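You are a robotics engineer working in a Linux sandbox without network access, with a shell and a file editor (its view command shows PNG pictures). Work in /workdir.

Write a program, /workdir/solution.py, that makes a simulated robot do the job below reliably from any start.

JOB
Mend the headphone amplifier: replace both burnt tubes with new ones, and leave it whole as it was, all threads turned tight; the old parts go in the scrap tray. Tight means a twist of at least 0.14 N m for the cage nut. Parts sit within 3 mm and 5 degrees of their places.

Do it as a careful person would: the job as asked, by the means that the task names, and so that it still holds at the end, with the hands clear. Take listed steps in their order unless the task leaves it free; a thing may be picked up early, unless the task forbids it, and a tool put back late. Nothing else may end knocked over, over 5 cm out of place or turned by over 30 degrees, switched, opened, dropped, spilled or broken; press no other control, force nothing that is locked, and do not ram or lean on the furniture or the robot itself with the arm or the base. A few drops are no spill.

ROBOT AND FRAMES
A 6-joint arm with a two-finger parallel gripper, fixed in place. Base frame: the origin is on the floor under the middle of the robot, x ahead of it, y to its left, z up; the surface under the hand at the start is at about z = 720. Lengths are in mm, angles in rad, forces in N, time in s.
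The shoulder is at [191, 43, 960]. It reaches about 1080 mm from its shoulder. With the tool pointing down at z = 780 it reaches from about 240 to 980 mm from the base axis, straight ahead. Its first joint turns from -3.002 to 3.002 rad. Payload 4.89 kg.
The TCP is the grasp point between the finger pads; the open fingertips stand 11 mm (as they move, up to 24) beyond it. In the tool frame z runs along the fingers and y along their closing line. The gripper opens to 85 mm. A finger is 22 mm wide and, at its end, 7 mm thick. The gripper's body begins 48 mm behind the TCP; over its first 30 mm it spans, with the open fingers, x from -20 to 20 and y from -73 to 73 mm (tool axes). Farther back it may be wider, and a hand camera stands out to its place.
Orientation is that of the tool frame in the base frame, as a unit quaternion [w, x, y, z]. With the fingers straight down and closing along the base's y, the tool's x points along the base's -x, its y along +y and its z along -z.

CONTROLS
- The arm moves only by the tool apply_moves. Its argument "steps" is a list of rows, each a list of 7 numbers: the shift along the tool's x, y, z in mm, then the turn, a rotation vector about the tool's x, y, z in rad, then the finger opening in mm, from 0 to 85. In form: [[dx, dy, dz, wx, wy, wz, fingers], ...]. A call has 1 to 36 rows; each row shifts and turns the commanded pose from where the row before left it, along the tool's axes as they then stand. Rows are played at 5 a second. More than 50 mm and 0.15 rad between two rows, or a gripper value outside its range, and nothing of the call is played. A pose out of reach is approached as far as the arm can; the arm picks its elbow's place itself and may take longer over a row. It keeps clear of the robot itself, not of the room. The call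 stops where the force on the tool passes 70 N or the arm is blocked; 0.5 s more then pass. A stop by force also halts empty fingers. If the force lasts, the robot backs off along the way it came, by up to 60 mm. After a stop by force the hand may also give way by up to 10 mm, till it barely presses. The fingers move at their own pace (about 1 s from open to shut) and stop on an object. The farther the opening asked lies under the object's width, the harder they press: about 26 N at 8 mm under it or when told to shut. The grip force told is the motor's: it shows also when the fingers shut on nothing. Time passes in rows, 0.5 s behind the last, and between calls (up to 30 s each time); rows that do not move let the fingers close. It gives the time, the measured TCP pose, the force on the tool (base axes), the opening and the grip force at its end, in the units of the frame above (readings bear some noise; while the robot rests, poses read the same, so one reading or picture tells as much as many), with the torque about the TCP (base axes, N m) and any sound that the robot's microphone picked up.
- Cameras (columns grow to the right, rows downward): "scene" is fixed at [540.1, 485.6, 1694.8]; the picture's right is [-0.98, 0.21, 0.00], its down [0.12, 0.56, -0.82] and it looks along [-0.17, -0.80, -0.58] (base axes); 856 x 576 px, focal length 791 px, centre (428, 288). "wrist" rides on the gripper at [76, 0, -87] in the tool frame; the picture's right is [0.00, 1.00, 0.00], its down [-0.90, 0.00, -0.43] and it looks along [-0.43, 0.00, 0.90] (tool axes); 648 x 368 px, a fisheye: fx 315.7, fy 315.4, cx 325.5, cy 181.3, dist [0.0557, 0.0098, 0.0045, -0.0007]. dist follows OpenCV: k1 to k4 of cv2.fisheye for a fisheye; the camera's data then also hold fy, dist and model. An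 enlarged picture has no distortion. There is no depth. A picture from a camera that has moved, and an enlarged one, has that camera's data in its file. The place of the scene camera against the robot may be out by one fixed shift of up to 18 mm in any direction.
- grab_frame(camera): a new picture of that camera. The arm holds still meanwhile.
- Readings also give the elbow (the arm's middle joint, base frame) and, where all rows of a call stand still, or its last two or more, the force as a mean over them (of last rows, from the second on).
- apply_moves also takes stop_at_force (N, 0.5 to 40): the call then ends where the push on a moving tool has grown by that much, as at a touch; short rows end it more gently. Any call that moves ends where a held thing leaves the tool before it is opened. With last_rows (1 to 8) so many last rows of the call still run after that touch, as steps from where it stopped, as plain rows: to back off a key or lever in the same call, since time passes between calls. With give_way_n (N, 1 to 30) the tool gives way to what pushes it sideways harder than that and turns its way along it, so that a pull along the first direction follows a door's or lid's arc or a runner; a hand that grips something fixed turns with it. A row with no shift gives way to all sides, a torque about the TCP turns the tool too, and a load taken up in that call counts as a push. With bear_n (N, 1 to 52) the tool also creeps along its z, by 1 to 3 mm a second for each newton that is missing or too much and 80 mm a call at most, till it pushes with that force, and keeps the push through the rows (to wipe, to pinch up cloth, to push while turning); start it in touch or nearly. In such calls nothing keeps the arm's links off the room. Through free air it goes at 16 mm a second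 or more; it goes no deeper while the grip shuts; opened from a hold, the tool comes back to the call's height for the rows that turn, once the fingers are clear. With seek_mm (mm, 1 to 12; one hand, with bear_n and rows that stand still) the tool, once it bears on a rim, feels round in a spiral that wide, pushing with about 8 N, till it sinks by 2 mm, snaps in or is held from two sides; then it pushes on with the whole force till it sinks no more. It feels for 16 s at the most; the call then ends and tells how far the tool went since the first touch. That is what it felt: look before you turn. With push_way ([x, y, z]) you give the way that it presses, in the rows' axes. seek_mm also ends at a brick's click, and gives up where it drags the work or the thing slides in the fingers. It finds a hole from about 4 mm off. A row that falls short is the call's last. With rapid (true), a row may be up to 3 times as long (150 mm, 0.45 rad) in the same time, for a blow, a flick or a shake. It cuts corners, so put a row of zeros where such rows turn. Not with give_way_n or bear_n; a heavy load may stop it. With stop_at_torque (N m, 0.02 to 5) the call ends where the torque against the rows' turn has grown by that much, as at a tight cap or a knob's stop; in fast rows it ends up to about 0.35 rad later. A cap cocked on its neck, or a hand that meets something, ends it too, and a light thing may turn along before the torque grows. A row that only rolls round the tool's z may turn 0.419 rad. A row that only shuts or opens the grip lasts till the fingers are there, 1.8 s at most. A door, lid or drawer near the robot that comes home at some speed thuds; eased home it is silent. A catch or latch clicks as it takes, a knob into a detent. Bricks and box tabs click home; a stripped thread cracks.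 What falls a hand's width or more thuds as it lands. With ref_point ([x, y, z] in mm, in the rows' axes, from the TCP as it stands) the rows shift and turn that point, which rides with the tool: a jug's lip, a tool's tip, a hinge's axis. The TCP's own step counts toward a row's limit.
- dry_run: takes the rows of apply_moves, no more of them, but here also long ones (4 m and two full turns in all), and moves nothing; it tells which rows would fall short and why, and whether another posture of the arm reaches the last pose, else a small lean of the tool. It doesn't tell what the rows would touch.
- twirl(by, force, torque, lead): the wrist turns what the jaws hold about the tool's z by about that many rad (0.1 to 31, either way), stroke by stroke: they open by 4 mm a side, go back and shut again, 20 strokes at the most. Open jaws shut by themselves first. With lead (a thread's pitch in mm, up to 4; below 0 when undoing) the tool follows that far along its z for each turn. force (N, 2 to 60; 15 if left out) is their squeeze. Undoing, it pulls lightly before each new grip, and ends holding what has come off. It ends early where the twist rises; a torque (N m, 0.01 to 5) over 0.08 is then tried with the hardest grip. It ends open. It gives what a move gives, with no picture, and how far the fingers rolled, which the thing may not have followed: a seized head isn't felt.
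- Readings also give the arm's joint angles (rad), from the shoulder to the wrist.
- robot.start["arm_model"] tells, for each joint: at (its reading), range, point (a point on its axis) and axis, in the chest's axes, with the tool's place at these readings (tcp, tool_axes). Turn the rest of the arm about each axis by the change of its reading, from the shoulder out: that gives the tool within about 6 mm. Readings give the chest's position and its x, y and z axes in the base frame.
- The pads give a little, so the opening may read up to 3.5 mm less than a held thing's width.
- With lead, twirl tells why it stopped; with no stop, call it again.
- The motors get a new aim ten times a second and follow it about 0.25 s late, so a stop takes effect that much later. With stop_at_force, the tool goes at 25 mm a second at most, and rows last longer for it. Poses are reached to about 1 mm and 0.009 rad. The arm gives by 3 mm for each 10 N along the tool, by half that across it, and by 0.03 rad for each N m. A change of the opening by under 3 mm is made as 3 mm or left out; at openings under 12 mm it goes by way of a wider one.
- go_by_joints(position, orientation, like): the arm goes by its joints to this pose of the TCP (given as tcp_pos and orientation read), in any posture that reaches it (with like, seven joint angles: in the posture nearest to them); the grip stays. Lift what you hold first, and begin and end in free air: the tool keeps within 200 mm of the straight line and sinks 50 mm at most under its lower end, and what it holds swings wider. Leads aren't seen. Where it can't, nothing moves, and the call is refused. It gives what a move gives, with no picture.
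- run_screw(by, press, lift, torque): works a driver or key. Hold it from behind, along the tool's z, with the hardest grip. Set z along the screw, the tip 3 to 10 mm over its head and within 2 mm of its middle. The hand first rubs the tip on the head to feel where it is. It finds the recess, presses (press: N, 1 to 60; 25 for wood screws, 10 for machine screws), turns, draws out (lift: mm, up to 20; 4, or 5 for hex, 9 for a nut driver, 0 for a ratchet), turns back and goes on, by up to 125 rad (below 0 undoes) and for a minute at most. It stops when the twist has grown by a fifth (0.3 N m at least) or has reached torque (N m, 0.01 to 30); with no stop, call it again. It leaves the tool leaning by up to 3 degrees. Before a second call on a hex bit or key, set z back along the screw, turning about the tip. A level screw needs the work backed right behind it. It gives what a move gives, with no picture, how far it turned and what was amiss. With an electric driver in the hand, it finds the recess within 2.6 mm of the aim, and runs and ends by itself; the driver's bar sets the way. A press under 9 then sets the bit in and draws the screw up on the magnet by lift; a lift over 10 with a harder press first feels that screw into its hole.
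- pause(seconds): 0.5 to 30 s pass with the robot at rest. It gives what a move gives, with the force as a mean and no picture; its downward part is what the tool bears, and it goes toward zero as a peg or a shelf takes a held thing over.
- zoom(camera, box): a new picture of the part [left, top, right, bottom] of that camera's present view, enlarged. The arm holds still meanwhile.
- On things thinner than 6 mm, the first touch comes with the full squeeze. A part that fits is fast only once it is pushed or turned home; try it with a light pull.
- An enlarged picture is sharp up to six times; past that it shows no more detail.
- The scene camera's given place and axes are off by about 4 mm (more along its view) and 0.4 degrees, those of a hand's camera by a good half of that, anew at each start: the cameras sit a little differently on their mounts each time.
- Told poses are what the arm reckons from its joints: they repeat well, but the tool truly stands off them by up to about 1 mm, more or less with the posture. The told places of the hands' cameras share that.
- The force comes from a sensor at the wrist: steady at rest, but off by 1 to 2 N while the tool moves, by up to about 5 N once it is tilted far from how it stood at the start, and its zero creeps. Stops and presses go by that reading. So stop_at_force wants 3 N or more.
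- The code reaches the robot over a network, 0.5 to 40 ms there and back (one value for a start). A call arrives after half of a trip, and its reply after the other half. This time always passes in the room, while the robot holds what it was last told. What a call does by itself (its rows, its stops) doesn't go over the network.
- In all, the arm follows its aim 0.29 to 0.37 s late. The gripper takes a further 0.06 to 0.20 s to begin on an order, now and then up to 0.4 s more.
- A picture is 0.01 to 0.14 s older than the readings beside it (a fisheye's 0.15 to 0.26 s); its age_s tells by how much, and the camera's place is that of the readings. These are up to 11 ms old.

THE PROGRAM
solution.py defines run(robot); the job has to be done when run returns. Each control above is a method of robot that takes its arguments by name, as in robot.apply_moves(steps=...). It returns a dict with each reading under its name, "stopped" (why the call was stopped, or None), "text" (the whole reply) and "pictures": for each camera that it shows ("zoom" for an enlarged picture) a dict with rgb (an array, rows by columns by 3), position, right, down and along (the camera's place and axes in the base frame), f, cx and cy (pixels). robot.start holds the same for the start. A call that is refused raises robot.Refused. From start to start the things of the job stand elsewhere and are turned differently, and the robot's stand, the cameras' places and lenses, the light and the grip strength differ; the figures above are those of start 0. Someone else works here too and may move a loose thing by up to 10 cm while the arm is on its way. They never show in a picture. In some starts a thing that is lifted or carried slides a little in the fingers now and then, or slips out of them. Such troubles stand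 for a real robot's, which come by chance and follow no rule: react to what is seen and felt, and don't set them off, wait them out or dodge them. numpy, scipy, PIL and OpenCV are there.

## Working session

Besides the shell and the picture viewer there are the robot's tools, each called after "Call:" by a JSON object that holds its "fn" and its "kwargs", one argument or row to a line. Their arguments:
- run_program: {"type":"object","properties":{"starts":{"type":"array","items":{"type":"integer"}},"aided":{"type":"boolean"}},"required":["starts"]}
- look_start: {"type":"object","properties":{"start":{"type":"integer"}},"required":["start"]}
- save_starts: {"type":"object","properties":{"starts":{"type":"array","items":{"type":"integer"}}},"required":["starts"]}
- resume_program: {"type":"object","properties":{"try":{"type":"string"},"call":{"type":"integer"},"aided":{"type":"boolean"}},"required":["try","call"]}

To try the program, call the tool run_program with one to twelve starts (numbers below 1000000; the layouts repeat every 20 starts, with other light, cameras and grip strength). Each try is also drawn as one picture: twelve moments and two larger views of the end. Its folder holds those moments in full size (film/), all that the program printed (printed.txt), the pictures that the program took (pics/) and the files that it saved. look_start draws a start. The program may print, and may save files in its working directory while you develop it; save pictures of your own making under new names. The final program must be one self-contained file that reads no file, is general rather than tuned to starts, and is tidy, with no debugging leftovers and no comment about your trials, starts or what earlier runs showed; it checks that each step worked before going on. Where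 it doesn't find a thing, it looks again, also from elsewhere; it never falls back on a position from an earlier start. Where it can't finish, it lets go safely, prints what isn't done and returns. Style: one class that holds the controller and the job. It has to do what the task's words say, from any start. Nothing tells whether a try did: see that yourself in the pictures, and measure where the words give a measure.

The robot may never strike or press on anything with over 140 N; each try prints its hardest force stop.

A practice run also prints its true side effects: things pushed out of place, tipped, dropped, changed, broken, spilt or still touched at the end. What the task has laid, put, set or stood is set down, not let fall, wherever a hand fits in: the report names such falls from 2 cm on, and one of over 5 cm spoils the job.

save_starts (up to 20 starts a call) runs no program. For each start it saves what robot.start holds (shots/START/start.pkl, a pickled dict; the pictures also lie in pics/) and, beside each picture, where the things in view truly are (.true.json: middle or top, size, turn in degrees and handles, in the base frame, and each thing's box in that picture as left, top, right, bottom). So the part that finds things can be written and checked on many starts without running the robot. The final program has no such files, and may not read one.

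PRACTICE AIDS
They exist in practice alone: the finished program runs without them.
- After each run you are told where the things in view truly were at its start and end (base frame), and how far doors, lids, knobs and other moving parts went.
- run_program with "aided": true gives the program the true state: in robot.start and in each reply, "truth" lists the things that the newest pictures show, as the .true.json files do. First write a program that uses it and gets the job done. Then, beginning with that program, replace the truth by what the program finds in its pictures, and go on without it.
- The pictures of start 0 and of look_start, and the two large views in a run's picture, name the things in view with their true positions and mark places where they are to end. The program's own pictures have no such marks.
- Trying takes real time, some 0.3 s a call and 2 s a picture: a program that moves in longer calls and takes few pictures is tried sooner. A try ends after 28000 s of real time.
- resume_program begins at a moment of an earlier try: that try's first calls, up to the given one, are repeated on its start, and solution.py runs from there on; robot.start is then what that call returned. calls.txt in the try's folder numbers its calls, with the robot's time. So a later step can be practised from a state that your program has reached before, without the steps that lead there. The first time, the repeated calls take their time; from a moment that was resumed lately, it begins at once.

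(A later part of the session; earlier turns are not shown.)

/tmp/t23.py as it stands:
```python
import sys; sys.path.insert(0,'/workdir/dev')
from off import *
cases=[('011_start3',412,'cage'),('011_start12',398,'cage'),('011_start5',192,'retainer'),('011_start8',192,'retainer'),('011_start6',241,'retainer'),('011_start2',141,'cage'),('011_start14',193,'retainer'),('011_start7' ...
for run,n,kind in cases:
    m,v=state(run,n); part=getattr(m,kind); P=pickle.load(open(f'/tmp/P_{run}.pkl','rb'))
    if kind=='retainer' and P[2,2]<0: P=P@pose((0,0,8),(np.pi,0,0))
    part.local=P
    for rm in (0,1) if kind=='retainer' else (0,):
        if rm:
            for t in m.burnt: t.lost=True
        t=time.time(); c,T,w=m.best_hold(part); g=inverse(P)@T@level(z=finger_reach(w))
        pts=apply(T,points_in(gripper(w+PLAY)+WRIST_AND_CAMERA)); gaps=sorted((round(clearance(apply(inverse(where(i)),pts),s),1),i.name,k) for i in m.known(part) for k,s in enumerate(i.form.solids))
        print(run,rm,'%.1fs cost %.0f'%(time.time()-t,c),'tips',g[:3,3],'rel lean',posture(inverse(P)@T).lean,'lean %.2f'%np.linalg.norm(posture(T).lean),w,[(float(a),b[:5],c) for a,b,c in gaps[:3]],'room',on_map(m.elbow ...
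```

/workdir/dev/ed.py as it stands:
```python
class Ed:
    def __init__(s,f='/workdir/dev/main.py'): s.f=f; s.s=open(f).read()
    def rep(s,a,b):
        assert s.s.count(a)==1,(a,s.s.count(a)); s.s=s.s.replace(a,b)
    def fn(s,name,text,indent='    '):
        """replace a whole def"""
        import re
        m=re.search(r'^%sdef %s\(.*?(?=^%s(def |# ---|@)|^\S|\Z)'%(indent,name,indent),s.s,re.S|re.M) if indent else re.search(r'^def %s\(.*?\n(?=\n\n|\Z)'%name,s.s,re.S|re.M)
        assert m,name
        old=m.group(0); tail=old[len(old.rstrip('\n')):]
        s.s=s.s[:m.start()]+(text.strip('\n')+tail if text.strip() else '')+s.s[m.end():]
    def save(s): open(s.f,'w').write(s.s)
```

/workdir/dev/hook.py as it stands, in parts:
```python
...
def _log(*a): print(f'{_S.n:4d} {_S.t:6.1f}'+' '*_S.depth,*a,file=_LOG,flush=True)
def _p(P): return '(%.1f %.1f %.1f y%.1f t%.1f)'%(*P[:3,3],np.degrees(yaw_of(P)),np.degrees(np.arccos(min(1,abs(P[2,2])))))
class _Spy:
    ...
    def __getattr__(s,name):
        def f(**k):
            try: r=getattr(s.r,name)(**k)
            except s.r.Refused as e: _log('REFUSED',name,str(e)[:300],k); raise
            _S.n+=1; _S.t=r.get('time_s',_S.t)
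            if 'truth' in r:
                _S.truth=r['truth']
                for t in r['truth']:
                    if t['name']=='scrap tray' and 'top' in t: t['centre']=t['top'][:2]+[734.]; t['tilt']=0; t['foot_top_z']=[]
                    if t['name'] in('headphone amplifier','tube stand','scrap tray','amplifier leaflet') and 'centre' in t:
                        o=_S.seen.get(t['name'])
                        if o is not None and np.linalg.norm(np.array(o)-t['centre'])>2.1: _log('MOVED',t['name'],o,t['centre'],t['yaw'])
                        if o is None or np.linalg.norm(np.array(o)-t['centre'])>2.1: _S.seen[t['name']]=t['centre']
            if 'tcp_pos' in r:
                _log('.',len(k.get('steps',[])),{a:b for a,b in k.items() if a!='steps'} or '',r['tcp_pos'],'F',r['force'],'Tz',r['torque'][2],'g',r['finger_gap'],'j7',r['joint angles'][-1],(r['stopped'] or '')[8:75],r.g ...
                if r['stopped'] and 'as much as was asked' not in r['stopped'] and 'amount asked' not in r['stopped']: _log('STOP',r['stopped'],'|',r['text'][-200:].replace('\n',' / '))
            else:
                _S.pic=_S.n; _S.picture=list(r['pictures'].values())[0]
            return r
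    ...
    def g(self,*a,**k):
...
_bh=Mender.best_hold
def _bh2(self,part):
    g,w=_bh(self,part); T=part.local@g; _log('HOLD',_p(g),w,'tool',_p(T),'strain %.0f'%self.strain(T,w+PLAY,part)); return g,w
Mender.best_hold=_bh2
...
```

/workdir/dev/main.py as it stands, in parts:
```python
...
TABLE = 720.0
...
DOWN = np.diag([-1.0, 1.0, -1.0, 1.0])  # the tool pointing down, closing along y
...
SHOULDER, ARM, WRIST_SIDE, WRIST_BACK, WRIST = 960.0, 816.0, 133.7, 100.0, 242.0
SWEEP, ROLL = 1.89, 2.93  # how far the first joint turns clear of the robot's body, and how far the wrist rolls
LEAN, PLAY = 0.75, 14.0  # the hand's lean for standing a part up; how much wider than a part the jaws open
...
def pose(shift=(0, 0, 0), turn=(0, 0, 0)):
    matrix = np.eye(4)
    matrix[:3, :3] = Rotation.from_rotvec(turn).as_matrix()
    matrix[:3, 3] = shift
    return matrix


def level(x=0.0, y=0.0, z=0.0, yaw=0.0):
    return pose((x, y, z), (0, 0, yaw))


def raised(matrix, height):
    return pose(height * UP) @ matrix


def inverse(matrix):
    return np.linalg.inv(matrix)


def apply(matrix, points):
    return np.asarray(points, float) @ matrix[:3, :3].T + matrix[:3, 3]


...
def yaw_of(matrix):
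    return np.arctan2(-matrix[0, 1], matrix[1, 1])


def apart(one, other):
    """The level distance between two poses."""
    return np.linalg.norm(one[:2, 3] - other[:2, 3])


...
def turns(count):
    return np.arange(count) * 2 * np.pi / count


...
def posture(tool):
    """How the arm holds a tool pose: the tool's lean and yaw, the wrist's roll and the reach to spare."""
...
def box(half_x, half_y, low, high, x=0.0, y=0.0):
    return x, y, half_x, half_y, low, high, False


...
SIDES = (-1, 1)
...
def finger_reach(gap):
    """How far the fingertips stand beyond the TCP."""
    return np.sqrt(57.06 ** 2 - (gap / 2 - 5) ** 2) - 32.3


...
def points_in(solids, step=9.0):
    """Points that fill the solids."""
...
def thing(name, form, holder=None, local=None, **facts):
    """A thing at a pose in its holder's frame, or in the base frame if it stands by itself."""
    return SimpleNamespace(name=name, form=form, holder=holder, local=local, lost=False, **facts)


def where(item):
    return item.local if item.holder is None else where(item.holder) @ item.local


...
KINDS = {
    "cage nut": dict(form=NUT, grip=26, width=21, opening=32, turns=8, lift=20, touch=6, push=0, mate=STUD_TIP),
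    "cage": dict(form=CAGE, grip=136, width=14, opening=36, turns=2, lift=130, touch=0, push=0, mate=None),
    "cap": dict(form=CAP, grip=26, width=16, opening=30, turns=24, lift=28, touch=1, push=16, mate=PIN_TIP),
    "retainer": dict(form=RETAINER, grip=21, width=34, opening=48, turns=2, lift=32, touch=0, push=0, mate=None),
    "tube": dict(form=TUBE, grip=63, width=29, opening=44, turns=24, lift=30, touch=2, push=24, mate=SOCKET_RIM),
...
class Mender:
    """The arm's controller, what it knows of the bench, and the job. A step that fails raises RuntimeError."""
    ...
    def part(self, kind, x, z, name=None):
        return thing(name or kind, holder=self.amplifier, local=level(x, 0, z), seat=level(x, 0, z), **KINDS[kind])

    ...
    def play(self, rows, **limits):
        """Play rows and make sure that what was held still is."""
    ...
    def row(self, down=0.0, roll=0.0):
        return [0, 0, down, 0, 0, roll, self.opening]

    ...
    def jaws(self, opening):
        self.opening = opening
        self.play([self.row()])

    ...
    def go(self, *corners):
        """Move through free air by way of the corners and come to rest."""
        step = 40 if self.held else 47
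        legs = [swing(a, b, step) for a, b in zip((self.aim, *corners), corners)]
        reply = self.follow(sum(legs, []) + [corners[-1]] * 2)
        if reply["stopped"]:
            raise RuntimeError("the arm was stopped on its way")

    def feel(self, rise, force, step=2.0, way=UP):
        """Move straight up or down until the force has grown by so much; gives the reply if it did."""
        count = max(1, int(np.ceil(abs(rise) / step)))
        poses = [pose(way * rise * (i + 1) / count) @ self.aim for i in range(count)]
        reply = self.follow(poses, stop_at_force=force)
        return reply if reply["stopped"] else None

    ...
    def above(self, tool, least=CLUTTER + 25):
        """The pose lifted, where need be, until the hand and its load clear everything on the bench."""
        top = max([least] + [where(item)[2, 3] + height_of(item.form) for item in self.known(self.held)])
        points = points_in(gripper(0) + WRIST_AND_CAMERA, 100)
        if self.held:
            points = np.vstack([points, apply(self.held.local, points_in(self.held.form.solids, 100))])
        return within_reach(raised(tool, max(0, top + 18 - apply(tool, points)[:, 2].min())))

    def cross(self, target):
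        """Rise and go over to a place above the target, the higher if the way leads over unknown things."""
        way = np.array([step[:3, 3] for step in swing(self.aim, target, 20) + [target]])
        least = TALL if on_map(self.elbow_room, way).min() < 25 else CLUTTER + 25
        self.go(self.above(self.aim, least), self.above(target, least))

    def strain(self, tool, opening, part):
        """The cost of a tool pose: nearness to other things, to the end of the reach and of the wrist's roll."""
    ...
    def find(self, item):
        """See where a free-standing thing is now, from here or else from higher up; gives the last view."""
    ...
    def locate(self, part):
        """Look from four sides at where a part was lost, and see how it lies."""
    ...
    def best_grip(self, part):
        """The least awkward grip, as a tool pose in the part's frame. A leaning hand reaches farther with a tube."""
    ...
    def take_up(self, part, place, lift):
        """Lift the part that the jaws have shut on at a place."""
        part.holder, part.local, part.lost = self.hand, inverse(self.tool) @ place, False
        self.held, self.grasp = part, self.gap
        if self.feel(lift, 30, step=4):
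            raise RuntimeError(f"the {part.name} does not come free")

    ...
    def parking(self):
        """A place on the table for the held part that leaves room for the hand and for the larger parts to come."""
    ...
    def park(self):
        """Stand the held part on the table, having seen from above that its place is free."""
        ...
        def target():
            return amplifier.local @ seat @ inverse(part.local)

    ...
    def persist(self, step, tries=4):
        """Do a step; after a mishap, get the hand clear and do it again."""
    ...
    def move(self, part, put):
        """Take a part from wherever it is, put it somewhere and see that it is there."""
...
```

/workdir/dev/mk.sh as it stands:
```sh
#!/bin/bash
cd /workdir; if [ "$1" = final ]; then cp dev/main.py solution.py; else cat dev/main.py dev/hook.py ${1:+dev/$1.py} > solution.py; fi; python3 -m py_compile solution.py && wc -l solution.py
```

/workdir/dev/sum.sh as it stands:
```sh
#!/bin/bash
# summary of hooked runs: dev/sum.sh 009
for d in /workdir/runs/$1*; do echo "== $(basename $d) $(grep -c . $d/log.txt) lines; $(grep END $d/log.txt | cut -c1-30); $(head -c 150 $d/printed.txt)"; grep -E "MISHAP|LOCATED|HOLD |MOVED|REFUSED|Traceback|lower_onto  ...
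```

```bash
cd /workdir && python3 - <<'E'
import sys; sys.path.insert(0,'dev')
from ed import Ed
e=Ed()
a=e.s.index('# Grips for a part that lies askew'); b=e.s.index('SEEK = ')
e.s=e.s[:a]+'''# Grips for a part that lies askew: the pose of the fingertips, how wide the part is between them, and a cost.
KINDS["cage"]["holds"] = [(level(z=111.5), 14, 0)] + [
    (level(z=125, yaw=np.pi / 2) @ pose(turn=(0, s * lean, 0)) @ level(z=-6), 48, 200 + 800 * lean ** 2)
    for lean in (0.4, LEAN, 1.05, 1.3) for s in SIDES]
KINDS["retainer"]["holds"] = [
    (middle @ pose(turn=(roll, lean, 0)) @ level(z=-0.4 * width * abs(roll)), width, cost + 150 * abs(lean) + 2500 * abs(roll))
    for x in (-70, -52, -26, 0, 26, 52, 70) for lean in (-0.5, -0.25, 0, 0.25, 0.5) for roll in (-0.3, 0, 0.3)
    for middle, width, cost in [(level(x, 0, 1.5), 34, 0)]
    + [(pose((x, s * 7, 4), (-s * np.pi / 2, 0, 0)), 8, 240) for s in SIDES]]
'''+e.s[b:]
e.rep('''                   box(14, 14, tip - 55, tip - 30, y=side * (inner + 17)),
''','''                   box(14, 9, tip - 38, tip - 24, y=side * (inner + 12)),
                   box(14, 14, tip - 55, tip - 38, y=side * (inner + 17)),
''')
e.fn('best_hold','''
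    def best_hold(self, part):
        """The least awkward grip on a part that lies askew: its cost, the tool's pose and the jaws' opening."""
        options = []
        for (tips, width, cost), yaw in itertools.product(part.holds, turns(2)):
            tool = part.local @ tips @ level(z=finger_reach(width), yaw=yaw) @ DOWN
            if np.linalg.norm(posture(tool).lean) < LEAN + 0.15:
                cost += sum(self.strain(tool @ level(z=-back), width + 9, part) for back in (0, 25))
                cost += sum(2000 for snag in self.snags if apart(snag, tool) < 8 and snag[:3, 2] @ tool[:3, 2] > 0.98)
                options.append((cost, tool, width + 9))
        if not options:
            raise RuntimeError(f"the {part.name} lies so that it cannot be gripped")
        return min(options, key=lambda option: option[0])
''')
e.fn('rescue','''
    def rescue(self, part):
        """Take up a part however it lies. The burnt tubes go first if they hem it in."""
        cost, target, self.opening = self.best_hold(part)
        if part is self.retainer and cost > 2000 and self.burnt[-1].holder is self.amplifier and (
                part.local[2, 3] < TABLE + 85):
            for tube in self.burnt:
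                self.move(tube, self.scrap)
            return
        self.cross(target @ level(z=-70))
        self.go(target @ level(z=-70))
        self.feel(-70, 6, step=4, way=-target[:3, 2])
        width = self.opening - 9
        if np.linalg.norm(self.tool[:3, 3] - target[:3, 3]) < 7:
            self.jaws(0)
        if abs(self.gap - width) > 3:
            self.snags.append(target)
            raise RuntimeError(f"the jaws did not get hold of the {part.name}")
        self.take_up(part, part.local, 100)
''')
e.fn('recover','''
    def recover(self, part):
        """Find a lost part; if it lies askew, on something or hemmed in, set it on the open table and look again."""
        if part.turns > 2:
            part.local = level(*part.local[:2, 3], TABLE)
            self.find(part)
            return
        for _ in range(5):
            if self.held:
                self.park()
            part.local = self.locate(part)
            corners = apply(part.local, points_in(part.form.solids[:1], 300))[::2]
            if np.abs(corners[:, 2] - TABLE).max() < 3:
                part.local = level(*part.local[:2, 3], TABLE, yaw_of(part.local))
                if self.strain(part.local @ self.best_grip(part), part.opening, part) < 700:
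                    return
            self.rescue(part)
        raise RuntimeError(f"the {part.name} could not be set straight")
''')
e.rep('''        part.holder, part.local, part.lost = self.hand, inverse(self.tool) @ place, False
''','''        part.holder, part.local = self.hand, inverse(self.tool) @ place
''')
e.rep('''                    self.recover(part)
''','''                    self.recover(part)
                    part.lost = False
''')
e.rep('''        self.persist(step, 5)
''','''        if part.holder is not self.tray:
            self.persist(step, 6)
''')
e.rep('''        self.hand, self.held, self.aim = thing("hand", None), None, None
''','''        self.hand, self.held, self.aim, self.snags = thing("hand", None), None, None, []
''')
e.rep('''        touched = self.feel(-30, 4)''','''        touched = self.feel(-42, 4)''')
e.rep('''                short = max(40 - spare + WRIST * lean, 0)
                options.append((self.strain(place @ grip, part.opening, part) + short ** 2, grip))
''','''                short = max(40 - spare + WRIST * lean, 0)
                stuck = part.turns < 3 and abs(posture(self.amplifier.local @ grip).roll) > ROLL
                options.append((self.strain(place @ grip, part.opening, part) + short ** 2 + 1e4 * stuck, grip))
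''')
e.rep('''        ways = 1 if part is self.cage else 2 if part is self.retainer else 24
''','''        ways = 1 if part.turns < 3 else 24
''')
e.save()
E
sed -i 's/t=time.time(); c,T,w=m.best_hold(part);/t=time.time(); c,T,w=m.best_hold(part); w-=9;/; s/gripper(w+PLAY)/gripper(w+9)/' /tmp/t23.py; python3 /tmp/t23.py
```

```text
011_start3 0 0.0s cost 201754 tips [  0.    -2.34 119.47] rel lean [-0.4  0.   0. ] lean 0.90 48 [(99.1, 'tube ', 0), (165.4, 'ampli', 2), (167.6, 'ampli', 0)] room 0.0
011_start12 0 0.0s cost 2177 tips [  0.     5.78 123.4 ] rel lean [ 1.3 -0.   0. ] lean 0.27 48 [(8.6, 'scrap', 3), (9.6, 'scrap', 2), (10.1, 'burnt', 2)] room 66.0
011_start5 0 1.6s cost 11911 tips [ 0.  -0.   1.5] rel lean [-0. -0.  0.] lean 0.36 34 [(-9.1, 'ampli', 5), (-8.7, 'ampli', 6), (-0.8, 'ampli', 0)] room 128.0
011_start5 1 1.5s cost 5710 tips [ 0.    1.21 -2.4 ] rel lean [ 0.3 -0.   0. ] lean 0.06 34 [(-4.8, 'ampli', 5), (-4.3, 'ampli', 6), (3.4, 'ampli', 7)] room 143.0
011_start8 0 1.8s cost 4445 tips [26.  7.  4.] rel lean [-1.57 -0.    0.  ] lean 0.39 8 [(-9.4, 'ampli', 6), (1.3, 'ampli', 4), (10.4, 'burnt', 3)] room 181.0
011_start8 1 1.6s cost 2772 tips [26.    6.08  3.72] rel lean [-1.27 -0.    0.  ] lean 0.09 8 [(-2.1, 'ampli', 6), (7.3, 'ampli', 4), (16.3, 'ampli', 5)] room 205.0
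011_start6 0 1.7s cost 368 tips [-0.  -0.   1.5] rel lean [ 0.  0. -0.] lean 0.57 34 [(17.6, 'burnt', 2), (17.7, 'burnt', 2), (20.3, 'burnt', 3)] room 255.0
011_start6 1 1.5s cost 366 tips [52.   0.   1.5] rel lean [ 0.  0. -0.] lean 0.57 34 [(15.8, 'ampli', 13), (16.1, 'ampli', 14), (26.6, 'ampli', 15)] room 255.0
011_start2 0 0.1s cost 77 tips [  0.   -0.  111.5] rel lean [-0. -0.  0.] lean 0.11 14 [(30.9, 'retai', 0), (40.1, 'burnt', 3), (40.1, 'burnt', 3)] room 
011_start14 0 1.5s cost 1473 tips [70.  -0.   1.5] rel lean [ 0.  0. -0.] lean 0.00 34 [(-1.5, 'ampli', 0), (9.9, 'cage', 0), (12.4, 'cage ', 0)] room 239.0
011_start14 1 1.3s cost 1473 tips [70.  -0.   1.5] rel lean [ 0.  0. -0.] lean 0.00 34 [(-1.5, 'ampli', 0), (9.9, 'cage', 0), (12.4, 'cage ', 0)] room 239.0
011_start7 0 0.1s cost 52 tips [  0.    0.  111.5] rel lean [-0.  0.  0.] lean 0.02 14 [(94.4, 'scrap', 1), (94.4, 'scrap', 4), (96.7, 'scrap', 3)] room 148.0
```

```bash
cd /workdir && cat > dev/scen.py <<'E'

_D=SimpleNamespace(done=set(),rng=None)
def _lose(self,part):
    self.held=None; part.holder,part.local,part.lost=None,where(part),True
    self.opening=min(self.gap+35,85); self.play([self.row()]); self.play([self.row(-25)]*2)
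    raise RuntimeError('scenario drop')
_pk=Mender.park
def _pk2(self):
    part=self.held
    if _D.rng is None: _D.rng=np.random.default_rng(int(abs(self.tool[0,3])*100))
    r=_D.rng
    if part.turns<3 and part.name not in _D.done:
        _D.done.add(part.name); _log('DROPPING')
        if part is self.cage:
            place=self.parking(); s=r.choice([-1,1]); self.cross(place@inverse(part.local))
            P=raised(place,6)@level(y=34*s)@pose(turn=(-s*.62,0,0))@level(y=-34*s)
            self.go(raised(P@inverse(part.local),25),P@inverse(part.local))
        else:
            self.go(self.above(self.aim))
            P=self.amplifier.local@level(r.uniform(-8,8),r.uniform(14,32),158)@pose(turn=(r.uniform(-.3,.1),0,r.uniform(-.04,.04)))
            self.go(P@inverse(part.local))
        _lose(self,part)
    return _pk(self)
Mender.park=_pk2
E
python3 - <<'E'
import sys; sys.path.insert(0,'/workdir/dev')
from ed import Ed
e=Ed('/workdir/dev/hook.py')
e.rep("""    g,w=_bh(self,part); T=part.local@g; _log('HOLD',_p(g),w,'tool',_p(T),'strain %.0f'%self.strain(T,w+PLAY,part)); return g,w""",
"""    c,T,w=_bh(self,part); g=inverse(part.local)@T; _log('HOLD',(g@level(z=finger_reach(w-9)))[:3,3].round(),posture(g).lean[:2],w,'lean %.2f cost %.0f'%(np.linalg.norm(posture(T).lean),c)); return c,T,w""")
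e.rep("""                if r['stopped'] and 'as much""","""                if any(a.startswith('out of reach') for a in r): _log('REACH',[(a,b) for a,b in r.items() if a.startswith('out of')],r['joint angles'])
                if r['stopped'] and 'as much""")
e.save()
E
sed -i 's/MISHAP|LOCATED/MISHAP|REACH|LOCATED/' dev/sum.sh; dev/mk.sh scen
```

```text
1475 solution.py
```

Call:
{"fn": "run_program", "kwargs": {
  "starts": [0,1,2,3,4,5,6,7,8,9,12,14],
  "aided": true
}}

```text
start 0: the simulator could not run this start; take another

start 1: the simulator could not run this start; take another

start 2: the program did not end by itself; ended at 280 s after 143 calls; force stops 0; side effects: none; picture: runs/014_start2/film.png
truly, at the start (base frame, mm): headphone amplifier middle [655.0, 544.0, 802.0], turned -73.0 degrees; tube retainer middle [622.0, 535.0, 848.0], turned -73.0 degrees; tube cage middle [622.0, 535.0, 833.0], turned -73.0 degrees; new tube middle [836.0, 389.0, 770.0], turned -44.0 degrees; new tube middle [882.0, 436.0, 770.0], turned -44.0 degrees; cage nut middle [594.0, 629.0, 885.0], turned -73.0 degrees; cage nut middle [651.0, 440.0, 885.0], turned -73.0 degrees; burnt tube middle [613.0, 565.0, 807.0], turned -73.0 degrees; burnt tube middle [631.0, 504.0, 807.0], turned -73.0 degrees; scrap tray top [455.0, 840.0, 724.0], turned -44.0 degrees
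truly, at the end (base frame, mm): headphone amplifier middle [655.0, 544.0, 802.0], turned -73.0 degrees; tube retainer middle [622.0, 535.0, 848.0], turned -73.0 degrees; tube cage middle [352.0, 506.0, 754.0], turned -76.0 degrees; new tube middle [836.0, 389.0, 770.0], turned -44.0 degrees; new tube middle [882.0, 436.0, 770.0], turned -44.0 degrees; retainer cap middle [602.0, 602.0, 860.0], turned -73.0 degrees; retainer cap middle [643.0, 468.0, 860.0], turned -73.0 degrees; cage nut middle [551.0, 340.0, 727.0], turned -68.0 degrees; cage nut middle [271.0, 559.0, 727.0], turned -68.0 degrees; burnt tube middle [613.0, 565.0, 807.0], turned -73.0 degrees; burnt tube middle [632.0, 504.0, 807.0], turned -73.0 degrees; scrap tray top [455.0, 840.0, 724.0], turned -44.0 degrees; scrap tray middle [455.0, 840.0, 734.0], turned -44.0 degrees; tour t-shirt middle [217.0, 801.0, 757.0], its own corners (two of the hem, then the upper outer ends) [[270.0, 734.0, 722.0], [193.0, 786.0, 722.0], [278.0, 884.0, 721.0], [206.0, 707.0, 721.0]], the middle of its top edge [204.0, 911.0, 727.0], 17% lying open

start 3: the program did not end by itself; ended at 283 s after 144 calls; force stops 0; side effects: none; picture: runs/014_start3/film.png
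truly, at the start (base frame, mm): headphone amplifier middle [315.0, -528.0, 802.0], turned -129.0 degrees; tube retainer middle [289.0, -507.0, 848.0], turned -129.0 degrees; tube cage middle [289.0, -507.0, 833.0], turned -129.0 degrees; new tube middle [102.0, -548.0, 770.0], turned 162.0 degrees; new tube middle [81.0, -611.0, 770.0], turned 162.0 degrees; cage nut middle [351.0, -430.0, 885.0], turned -129.0 degrees; cage nut middle [227.0, -584.0, 885.0], turned -129.0 degrees; burnt tube middle [309.0, -482.0, 807.0], turned -129.0 degrees; burnt tube middle [269.0, -532.0, 807.0], turned -129.0 degrees; scrap tray top [597.0, -574.0, 724.0], turned -159.0 degrees
truly, at the end (base frame, mm): headphone amplifier middle [315.0, -528.0, 802.0], turned -129.0 degrees; tube retainer middle [289.0, -507.0, 848.0], turned -129.0 degrees; tube cage middle [566.0, -264.0, 754.0], turned 164.0 degrees; new tube middle [102.0, -548.0, 770.0], turned 162.0 degrees; new tube middle [81.0, -611.0, 770.0], turned 162.0 degrees; retainer cap middle [333.0, -452.0, 860.0], turned -129.0 degrees; retainer cap middle [245.0, -561.0, 860.0], turned -129.0 degrees; cage nut middle [440.0, -630.0, 727.0], turned 52.0 degrees; cage nut middle [150.0, -470.0, 727.0], turned 142.0 degrees; burnt tube middle [309.0, -482.0, 807.0], turned -129.0 degrees; burnt tube middle [269.0, -532.0, 807.0], turned -129.0 degrees; scrap tray top [597.0, -574.0, 724.0], turned -159.0 degrees; tour t-shirt middle [812.0, -420.0, 757.0], its own corners (two of the hem, then the upper outer ends) [[728.0, -410.0, 722.0], [820.0, -393.0, 722.0], [829.0, -521.0, 721.0], [755.0, -345.0, 721.0]], the middle of its top edge [900.0, -489.0, 727.0], 17% lying open; scrap tray middle [597.0, -574.0, 734.0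], turned -159.0 degrees

start 4: the simulator could not run this start; take another

start 5: the program ran to its end; ended at 461 s after 193 calls; force stops 3, the hardest at 80 N; side effects: none; picture: runs/014_start5/film.png
truly, at the start (base frame, mm): headphone amplifier middle [500.0, -544.0, 802.0], turned -101.0 degrees; tube retainer middle [467.0, -537.0, 848.0], turned -101.0 degrees; tube cage middle [467.0, -537.0, 833.0], turned -101.0 degrees; new tube middle [340.0, -781.0, 770.0], turned -131.0 degrees; new tube middle [390.0, -825.0, 770.0], turned -131.0 degrees; retainer cap middle [479.0, -469.0, 860.0], turned -101.0 degrees; cage nut middle [485.0, -440.0, 885.0], turned -101.0 degrees; cage nut middle [449.0, -635.0, 885.0], turned -101.0 degrees; burnt tube middle [472.0, -506.0, 807.0], turned -101.0 degrees; burnt tube middle [461.0, -569.0, 807.0], turned -101.0 degrees; scrap tray top [778.0, -381.0, 724.0], turned -137.0 degrees
truly, at the end (base frame, mm): headphone amplifier middle [543.0, -553.0, 802.0], turned -95.0 degrees; tube retainer middle [510.0, -549.0, 848.0], turned -95.0 degrees; tube cage middle [314.0, -535.0, 786.0], turned 28.0 degrees; new tube middle [340.0, -781.0, 770.0], turned -131.0 degrees; new tube middle [390.0, -825.0, 770.0], turned -131.0 degrees; retainer cap middle [516.0, -480.0, 861.0], turned -92.0 degrees; retainer cap middle [504.0, -620.0, 861.0], turned -89.0 degrees; cage nut middle [670.0, -502.0, 727.0], turned -97.0 degrees; cage nut middle [359.0, -390.0, 727.0], turned -83.0 degrees; burnt tube middle [513.0, -518.0, 807.0], turned -95.0 degrees; burnt tube middle [507.0, -582.0, 807.0], turned -95.0 degrees; scrap tray top [778.0, -381.0, 724.0], turned -137.0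 degrees; tube stand middle [365.0, -803.0, 730.0], turned -131.0 degrees; folded tour t-shirt middle [170.0, -864.0, 772.0], turned -135.0 degrees; folded tour t-shirt middle [168.0, -860.0, 751.0], turned -134.0 degrees; folded tour t-shirt middle [164.0, -864.0, 730.0], turned -136.0 degrees
Stopped: the cage did not come to stand. Not done: take off the cage, take off a cap, take off a cap, take off the retainer, scrap a burnt tube, scrap a burnt tube, fit a new tube, fit a new tube, refit the retainer, refit a cap, refit a cap, refit the cage, tighten a cage nut, tighten a cage nut.
The hand could not be cleared: the cage slipped out of the fingers.

start 6: the program ran to its end; ended at 266 s after 136 calls; force stops 0; side effects: ha cage is still touched; picture: runs/014_start6/film.png
truly, at the start (base frame, mm): headphone amplifier middle [613.0, 39.0, 802.0], turned -125.0 degrees; tube retainer middle [585.0, 59.0, 848.0], turned -125.0 degrees; tube cage middle [585.0, 59.0, 833.0], turned -125.0 degrees; new tube middle [761.0, -257.0, 770.0], turned -96.0 degrees; new tube middle [826.0, -264.0, 770.0], turned -96.0 degrees; cage nut middle [641.0, 140.0, 885.0], turned -125.0 degrees; cage nut middle [528.0, -23.0, 885.0], turned -125.0 degrees; burnt tube middle [603.0, 85.0, 807.0], turned -125.0 degrees; burnt tube middle [566.0, 32.0, 807.0], turned -125.0 degrees; scrap tray top [825.0, 329.0, 724.0], turned -66.0 degrees
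truly, at the end (base frame, mm): headphone amplifier middle [613.0, 39.0, 802.0], turned -125.0 degrees; tube retainer middle [585.0, 59.0, 848.0], turned -125.0 degrees; tube cage middle [806.0, -58.0, 874.0], turned -120.0 degrees; new tube middle [761.0, -257.0, 770.0], turned -96.0 degrees; new tube middle [826.0, -264.0, 770.0], turned -96.0 degrees; retainer cap middle [625.0, 116.0, 860.0], turned -125.0 degrees; retainer cap middle [545.0, 1.0, 860.0], turned -125.0 degrees; cage nut middle [548.0, 250.0, 727.0], turned -113.0 degrees; cage nut middle [609.0, 281.0, 727.0], turned -67.0 degrees; burnt tube middle [603.0, 85.0, 807.0], turned -125.0 degrees; burnt tube middle [567.0, 33.0, 807.0], turned -125.0 degrees; scrap tray top [825.0, 329.0, 724.0], turned -66.0 degrees; amplifier leaflet middle [1018.0, 15.0, 853.0], turned -90.0 degrees; tube stand middle [793.0, -260.0, 730.0], turned -96.0 degrees; folded tour t-shirt middle [681.0, -441.0, 772.0], turned -90.0 degrees; folded tour t-shirt middle [677.0, -439.0, 751.0], turned -89.0 degrees
Stopped: a pose was out of reach. Not done: take off the cage, take off a cap, take off a cap, take off the retainer, scrap a burnt tube, scrap a burnt tube, fit a new tube, fit a new tube, refit the retainer, refit a cap, refit a cap, refit the cage, tighten a cage nut, tighten a cage nut.
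The hand could not be cleared: a pose was out of reach.

start 7: the program ran to its end; ended at 1377 s after 584 calls; force stops 0; side effects: none; picture: runs/014_start7/film.png
truly, at the start (base frame, mm): headphone amplifier middle [578.0, 222.0, 802.0], turned -91.0 degrees; tube retainer middle [544.0, 223.0, 848.0], turned -91.0 degrees; tube cage middle [544.0, 223.0, 833.0], turned -91.0 degrees; new tube middle [765.0, 115.0, 770.0], turned -48.0 degrees; new tube middle [814.0, 159.0, 770.0], turned -48.0 degrees; cage nut middle [545.0, 322.0, 885.0], turned -91.0 degrees; cage nut middle [542.0, 124.0, 885.0], turned -91.0 degrees; burnt tube middle [544.0, 255.0, 807.0], turned -91.0 degrees; burnt tube middle [543.0, 191.0, 807.0], turned -91.0 degrees; scrap tray top [376.0, 572.0, 724.0], turned -67.0 degrees; scrap tray middle [376.0, 572.0, 734.0], turned -67.0 degrees; tour t-shirt middle [147.0, 518.0, 757.0], its own corners (two of the hem, then the upper outer ends) [[200.0, 452.0, 722.0], [122.0, 504.0, 722.0], [207.0, 601.0, 721.0], [135.0, 424.0, 721.0]], the middle of its top edge [133.0, 628.0, 727.0], 17% lying open
truly, at the end (base frame, mm): headphone amplifier middle [578.0, 222.0, 802.0], turned -91.0 degrees; tube cage middle [544.0, 222.0, 833.0], turned -91.0 degrees; new tube middle [544.0, 255.0, 807.0], turned 44.0 degrees; new tube middle [543.0, 191.0, 807.0], turned -14.0 degrees; cage nut middle [545.0, 322.0, 885.0], turned 167.0 degrees; cage nut middle [542.0, 124.0, 885.0], turned -122.0 degrees; burnt tube middle [407.0, 586.0, 764.0], turned -67.0 degrees; burnt tube middle [330.0, 552.0, 764.0], turned -37.0 degrees; scrap tray top [375.0, 572.0, 724.0], turned -67.0 degrees; tube stand middle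 [790.0, 137.0, 730.0], turned -48.0 degrees; amplifier leaflet middle [741.0, 447.0, 853.0], turned -45.0 degrees; folded tour t-shirt middle [829.0, -78.0, 772.0], turned -45.0 degrees

start 8: the program ran to its end; ended at 679 s after 232 calls; force stops 0; side effects: none; picture: runs/014_start8/film.png
truly, at the start (base frame, mm): headphone amplifier middle [646.0, -102.0, 802.0], turned -87.0 degrees; tube retainer middle [612.0, -103.0, 848.0], turned -87.0 degrees; tube cage middle [612.0, -103.0, 833.0], turned -87.0 degrees; new tube middle [791.0, -301.0, 770.0], turned -86.0 degrees; new tube middle [857.0, -297.0, 770.0], turned -86.0 degrees; cage nut middle [607.0, -4.0, 885.0], turned -87.0 degrees; cage nut middle [617.0, -202.0, 885.0], turned -87.0 degrees; burnt tube middle [611.0, -71.0, 807.0], turned -87.0 degrees; burnt tube middle [614.0, -135.0, 807.0], turned -87.0 degrees; scrap tray top [887.0, 286.0, 724.0], turned -111.0 degrees
truly, at the end (base frame, mm): headphone amplifier middle [646.0, -102.0, 802.0], turned -87.0 degrees; tube retainer middle [612.0, -103.0, 848.0], turned -87.0 degrees; tube cage middle [858.0, -89.0, 754.0], turned 90.0 degrees; new tube middle [791.0, -301.0, 770.0], turned -86.0 degrees; new tube middle [857.0, -297.0, 770.0], turned -86.0 degrees; retainer cap middle [609.0, -33.0, 860.0], turned -87.0 degrees; retainer cap middle [616.0, -173.0, 860.0], turned -87.0 degrees; cage nut middle [561.0, -321.0, 727.0], turned -128.0 degrees; cage nut middle [660.0, -320.0, 727.0], turned -172.0 degrees; burnt tube middle [611.0, -71.0, 807.0], turned -87.0 degrees; burnt tube middle [614.0, -135.0, 807.0], turned -87.0 degrees; scrap tray top [887.0, 286.0, 724.0], turned -111.0 degrees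; amplifier leaflet middle [1019.0, -55.0, 853.0], turned -84.0 degrees
Stopped: the cage was not found after it fell. Not done: take off the cage, take off a cap, take off a cap, take off the retainer, scrap a burnt tube, scrap a burnt tube, fit a new tube, fit a new tube, refit the retainer, refit a cap, refit a cap, refit the cage, tighten a cage nut, tighten a cage nut.

start 9: the program ran to its end; ended at 317 s after 168 calls; force stops 0; side effects: none; picture: runs/014_start9/film.png
truly, at the start (base frame, mm): headphone amplifier middle [655.0, 285.0, 802.0], turned -27.0 degrees; tube cage middle [640.0, 255.0, 833.0], turned -27.0 degrees; new tube middle [697.0, 38.0, 770.0], turned -92.0 degrees; new tube middle [763.0, 35.0, 770.0], turned -92.0 degrees; cage nut middle [552.0, 300.0, 885.0], turned -27.0 degrees; cage nut middle [728.0, 210.0, 885.0], turned -27.0 degrees; burnt tube middle [612.0, 269.0, 807.0], turned -27.0 degrees; burnt tube middle [669.0, 240.0, 807.0], turned -27.0 degrees; scrap tray top [788.0, 604.0, 724.0], turned -112.0 degrees
truly, at the end (base frame, mm): headphone amplifier middle [655.0, 285.0, 802.0], turned -27.0 degrees; tube retainer middle [640.0, 255.0, 848.0], turned -27.0 degrees; tube cage middle [503.0, 447.0, 785.0], turned 11.0 degrees; new tube middle [697.0, 38.0, 770.0], turned -92.0 degrees; new tube middle [763.0, 35.0, 770.0], turned -92.0 degrees; retainer cap middle [578.0, 287.0, 860.0], turned -27.0 degrees; retainer cap middle [702.0, 223.0, 860.0], turned -27.0 degrees; cage nut middle [600.0, 120.0, 727.0], turned -128.0 degrees; cage nut middle [711.0, 440.0, 727.0], turned -113.0 degrees; burnt tube middle [611.0, 269.0, 807.0], turned -27.0 degrees; burnt tube middle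 [668.0, 240.0, 807.0], turned -27.0 degrees; scrap tray top [788.0, 604.0, 724.0], turned -112.0 degrees; tour t-shirt middle [570.0, 762.0, 757.0], its own corners (two of the hem, then the upper outer ends) [[560.0, 678.0, 722.0], [543.0, 770.0, 722.0], [671.0, 779.0, 721.0], [495.0, 705.0, 721.0]], the middle of its top edge [639.0, 850.0, 727.0], 17% lying open; scrap tray middle [788.0, 604.0, 734.0], turned -112.0 degrees
Stopped: a pose was out of reach. Not done: take off the cage, take off a cap, take off a cap, take off the retainer, scrap a burnt tube, scrap a burnt tube, fit a new tube, fit a new tube, refit the retainer, refit a cap, refit a cap, refit the cage, tighten a cage nut, tighten a cage nut.
The hand could not be cleared: a pose was out of reach.

start 12: the program ran to its end; ended at 587 s after 209 calls; force stops 0; side effects: none; picture: runs/014_start12/film.png
truly, at the start (base frame, mm): headphone amplifier middle [455.0, 381.0, 802.0], turned -47.0 degrees; tube cage middle [430.0, 358.0, 833.0], turned -47.0 degrees; new tube middle [645.0, 422.0, 770.0], turned -40.0 degrees; new tube middle [688.0, 472.0, 770.0], turned -40.0 degrees; cage nut middle [362.0, 430.0, 885.0], turned -47.0 degrees; cage nut middle [498.0, 286.0, 885.0], turned -47.0 degrees; scrap tray top [292.0, 856.0, 724.0], turned -31.0 degrees
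truly, at the end (base frame, mm): headphone amplifier middle [455.0, 381.0, 802.0], turned -47.0 degrees; tube retainer middle [430.0, 358.0, 848.0], turned -47.0 degrees; tube cage middle [351.0, 569.0, 754.0], turned 30.0 degrees; new tube middle [645.0, 422.0, 770.0], turned -40.0 degrees; new tube middle [688.0, 472.0, 770.0], turned -40.0 degrees; retainer cap middle [382.0, 409.0, 860.0], turned -47.0 degrees; retainer cap middle [478.0, 307.0, 860.0], turned -47.0 degrees; cage nut middle [191.0, 701.0, 727.0], turned -22.0 degrees; cage nut middle [140.0, 670.0, 727.0], turned 23.0 degrees; burnt tube middle [408.0, 381.0, 807.0], turned -47.0 degrees; burnt tube middle [452.0, 335.0, 807.0], turned -47.0 degrees; scrap tray top [292.0, 856.0, 724.0], turned -31.0 degrees
Stopped: the cage was not found after it fell. Not done: take off the cage, take off a cap, take off a cap, take off the retainer, scrap a burnt tube, scrap a burnt tube, fit a new tube, fit a new tube, refit the retainer, refit a cap, refit a cap, refit the cage, tighten a cage nut, tighten a cage nut.

start 14: the simulator could not run this start; take another
```

```bash
cd /workdir; dev/sum.sh 014 14 150; tail -3 runs/014_start2/log.txt | cut -c1-200; cat runs/014_start2/printed.txt | tail -5; free -m; nproc; uptime
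```

```text
== 014_start0 205 lines; ; 
== 014_start1 202 lines; ; 
== 014_start12 371 lines;  209  586.9 END real 1980.4102; Stopped: the cage was not found after it fell. Not done: take off the cage, take off a cap, take off a cap, take off the retainer, scrap a burnt tube,
 144 286.4 LOCATED cage [327.38 529.14 764.59] (290.6 583.1 755.0 y31.8 t81.6) amp [-196.05 42.21 44.59] ([328.0, 530.0, 765.0], 35.0, 80)
 144 286.4 HOLD [ -0. -6. 123.] [-1.3 0. ] 57 lean 0.13 cost 7031
 163 337.6 LOCATED cage [350.15 567.85 753.69] (317.1 625.0 755.1 y-140.9 t88.8) amp [-208.94 85.23 33.69] ([351.0, 569.0, 754.0], 30.0, 90)
 163 337.6 HOLD [ -0. -6. 123.] [-1.3 0. ] 57 lean 0.29 cost 5985
 166 382.1 MISHAP the jaws did not get hold of the cage
 176 406.6 MISHAP the cage was not found after it fell
 186 454.5 MISHAP the cage was not found after it fell
 196 503.7 MISHAP the cage was not found after it fell
 206 551.6 MISHAP the cage was not found after it fell
== 014_start14 202 lines; ; 
== 014_start2 202 lines; ; 
== 014_start3 203 lines; ; 
== 014_start4 199 lines; ; 
== 014_start5 402 lines;  193  461.2 END real 1453.5358; Stopped: the cage did not come to stand. Not done: take off the cage, take off a cap, take off a cap, take off the retainer, scrap a burnt tube, scrap
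 147 291.0 LOCATED cage [ 365.38 -593.97 780. ] (307.0 -585.9 750.4 y-97.6 t63.3) amp [ 73.79 -87.45 60. ] ([367.0, -594.0, 780.0], -98.0, 63)
 147 291.0 HOLD [ 0. 6. 123.] [ 1.3 -0. ] 57 lean 0.19 cost 2107
 159 330.7 MISHAP the arm was stopped on its way
 163 341.9 MISHAP the arm was stopped on its way
 167 385.3 MOVED headphone amplifier [500.0, -544.0, 802.0] [543.0, -553.0, 802.0] -95.0
 167 385.3 MISHAP the arm was stopped on its way
 172 400.0 MISHAP the cage did not come to stand
 177 414.8 MISHAP the cage did not come to stand
 182 429.3 MISHAP the cage did not come to stand
 187 443.8 MISHAP the cage did not come to stand
 192 459.0 MISHAP the cage did not come to stand
 193 461.2 MISHAP the cage slipped out of the fingers
== 014_start6 223 lines;  136  266.5 END real 605.18775; Stopped: a pose was out of reach. Not done: take off the cage, take off a cap, take off a cap, take off the retainer, scrap a burnt tube, scrap a burn
 134 263.8 REACH [('out of reach, approached as far as the arm can', 'row 6 (row 6: joint 3 at its end (1 is at the shoulder); short by 24.0 mm and 0.
 135 265.2 REACH [('out of reach, approached as far as the arm can', 'row 4 (row 4: joint 3 at its end (1 is at the shoulder); short by 6.0 mm and 0.0
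 135 265.2 MISHAP a pose was out of reach
 136 266.5 REACH [('out of reach, approached as far as the arm can', 'row 3 (row 3: joint 3 at its end (1 is at the shoulder); short by 6.0 mm and 0.0
 136 266.5 MISHAP a pose was out of reach
== 014_start7 1045 lines;  584 1377.2 END real 3553.1211; 
 142 281.6 LOCATED cage [346.06 671.88 770.02] (320.8 730.7 753.9 y23.4 t75.9) amp [-448.26 -202.76 50.02] ([345.0, 672.0, 770.0], 23.0, 75)
 142 281.6 HOLD [ 0. -4. 121.] [-0.75 0. ] 57 lean 0.57 cost 1006
 161 397.9 LOCATED cage [330. 742.6 786.07] (330.0 742.7 720.1 y-164.8 t0.1) amp [-518.84 -219.48 66.07] ([329.0, 743.0, 786.0], -165.0, 0)
 232 544.2 LOCATED retainer [582.14 223.77 769.85] (582.2 223.8 765.9 y-89.5 t0.7) amp [-2.37 37.47 49.85] ([581.0, 225.0, 770.0], -90.0, 180)
 232 544.2 HOLD [-0. -0. 1.] [-0. 0.] 43 lean 0.01 cost 12614
 271 642.4 LOCATED retainer [582.07 223.74 769.7 ] (582.1 223.7 765.7 y-89.4 t0.2) amp [-2.34 37.4 49.7 ] ([581.0, 225.0, 770.0], -90.0, 180)
 271 642.4 HOLD [0. 0. 2.] [ 0. -0.25] 43 lean 0.25 cost 5465
 274 665.1 MISHAP the jaws did not get hold of the retainer
 284 688.1 LOCATED retainer [582. 223.68 769.32] (582.0 223.7 765.3 y-89.4 t0.2) amp [-2.27 37.33 49.32] ([581.0, 225.0, 770.0], -90.0, 180)
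 284 688.1 HOLD [-0. -0. 1.] [-0. -0.] 43 lean 0.00 cost 5730
 297 746.7 MISHAP the retainer did not come to stand
 305 770.0 MOVED amplifier leaflet [736.0, 444.0, 853.0] [740.0, 447.0, 853.0] -45.0
 306 771.2 MISHAP the retainer did not come to stand
 326 823.5 LOCATED retainer [361.44 329.7 724.38] (361.5 329.7 720.4 y45.3 t0.5) amp [-106.25 -184.2 4.38]
== 014_start8 392 lines;  232  678.5 END real 2073.5580; Stopped: the cage was not found after it fell. Not done: take off the cage, take off a cap, take off a cap, take off the retainer, scrap a burnt tube,
 147 299.6 LOCATED cage [698.27 92.18 765.26] (705.6 156.9 754.8 y-7.6 t80.9) amp [-190.95 97.58 45.26] ([700.0, 92.0, 765.0], -7.0, 80)
 147 299.6 HOLD [ -0. -6. 123.] [-1.3 0. ] 57 lean 0.11 cost 3633
 168 361.3 LOCATED cage [807.68 -90.43 753.33] (741.7 -88.8 755.0 y-90.0 t88.5) amp [ -3.03 197.59 33.33] ([810.0, -90.0, 754.0], 89.0, 90)
 168 361.3 HOLD [ -0. -6. 123.] [-1.3 0. ] 57 lean 0.30 cost 2767
 187 444.7 LOCATED cage [856.31 -88.89 753.49] (790.3 -88.5 755.0 y-77.0 t88.7) amp [ -2.1 246.24 33.49] ([858.0, -89.0, 754.0], 90.0, 90)
 187 444.7 HOLD [ -0. -6. 123.] [-1.3 0. ] 57 lean 0.29 cost 16456
 189 480.0 REACH [('out of reach, approached as far as the arm can', 'row 4 (row 4: joint 3 at its end (1 is at the shoulder); short by 32.0 mm and 0.
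 189 480.0 MISHAP a pose was out of reach
 199 499.0 MISHAP the cage was not found after it fell
 209 547.4 MISHAP the cage was not found after it fell
 219 595.7 MISHAP the cage was not found after it fell
 229 643.4 MISHAP the cage was not found after it fell
== 014_start9 252 lines;  168  316.8 END real 783.72726; Stopped: a pose was out of reach. Not done: take off the cage, take off a cap, take off a cap, take off the retainer, scrap a burnt tube, scrap a burn
 164 311.6 REACH [('out of reach, approached as far as the arm can', 'row 2 (row 2: joint 3 at its end (1 is at the shoulder); short by 7.0 mm and 0.0
 166 314.1 REACH [('out of reach, approached as far as the arm can', 'row 4 (row 4: joint 3 at its end (1 is at the shoulder); short by 6.0 mm and 0.0
 166 314.1 MISHAP a pose was out of reach
 168 316.8 REACH [('out of reach, approached as far as the arm can', 'row 4 (row 4: joint 3 at its end (1 is at the shoulder); short by 6.0 mm and 0.0
 168 316.8 MISHAP a pose was out of reach
 143  279.9   fit v143 n843 q0.68 (347.1 504.9 753.6 y-134.9 t90.0) d [-0.49 -1.34 -0.19] [1.1  0.28 0.49] col 0.92
 143  279.9   fit v143 n43 q0.31 (491.4 327.1 813.2 y-108.3 t59.4) d [ 0.48  0.72 -0.17] [-0.56  0.69  0.06] col 0.20
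 143  279.9   fit v143 n592 q0.06 (581.1 603.1 749.1 y-26.2 t67.9) d [ 0.21 -1.24  0.46] [ 0.13 -0.3   0.53] col 0.20
               total        used        free      shared  buff/cache   available
Mem:            3984         357        3509          13         345        3627
Swap:              0           0           0
2
 16:28:47 up  6:02,  0 users,  load average: 0.42, 0.14, 1.10
```

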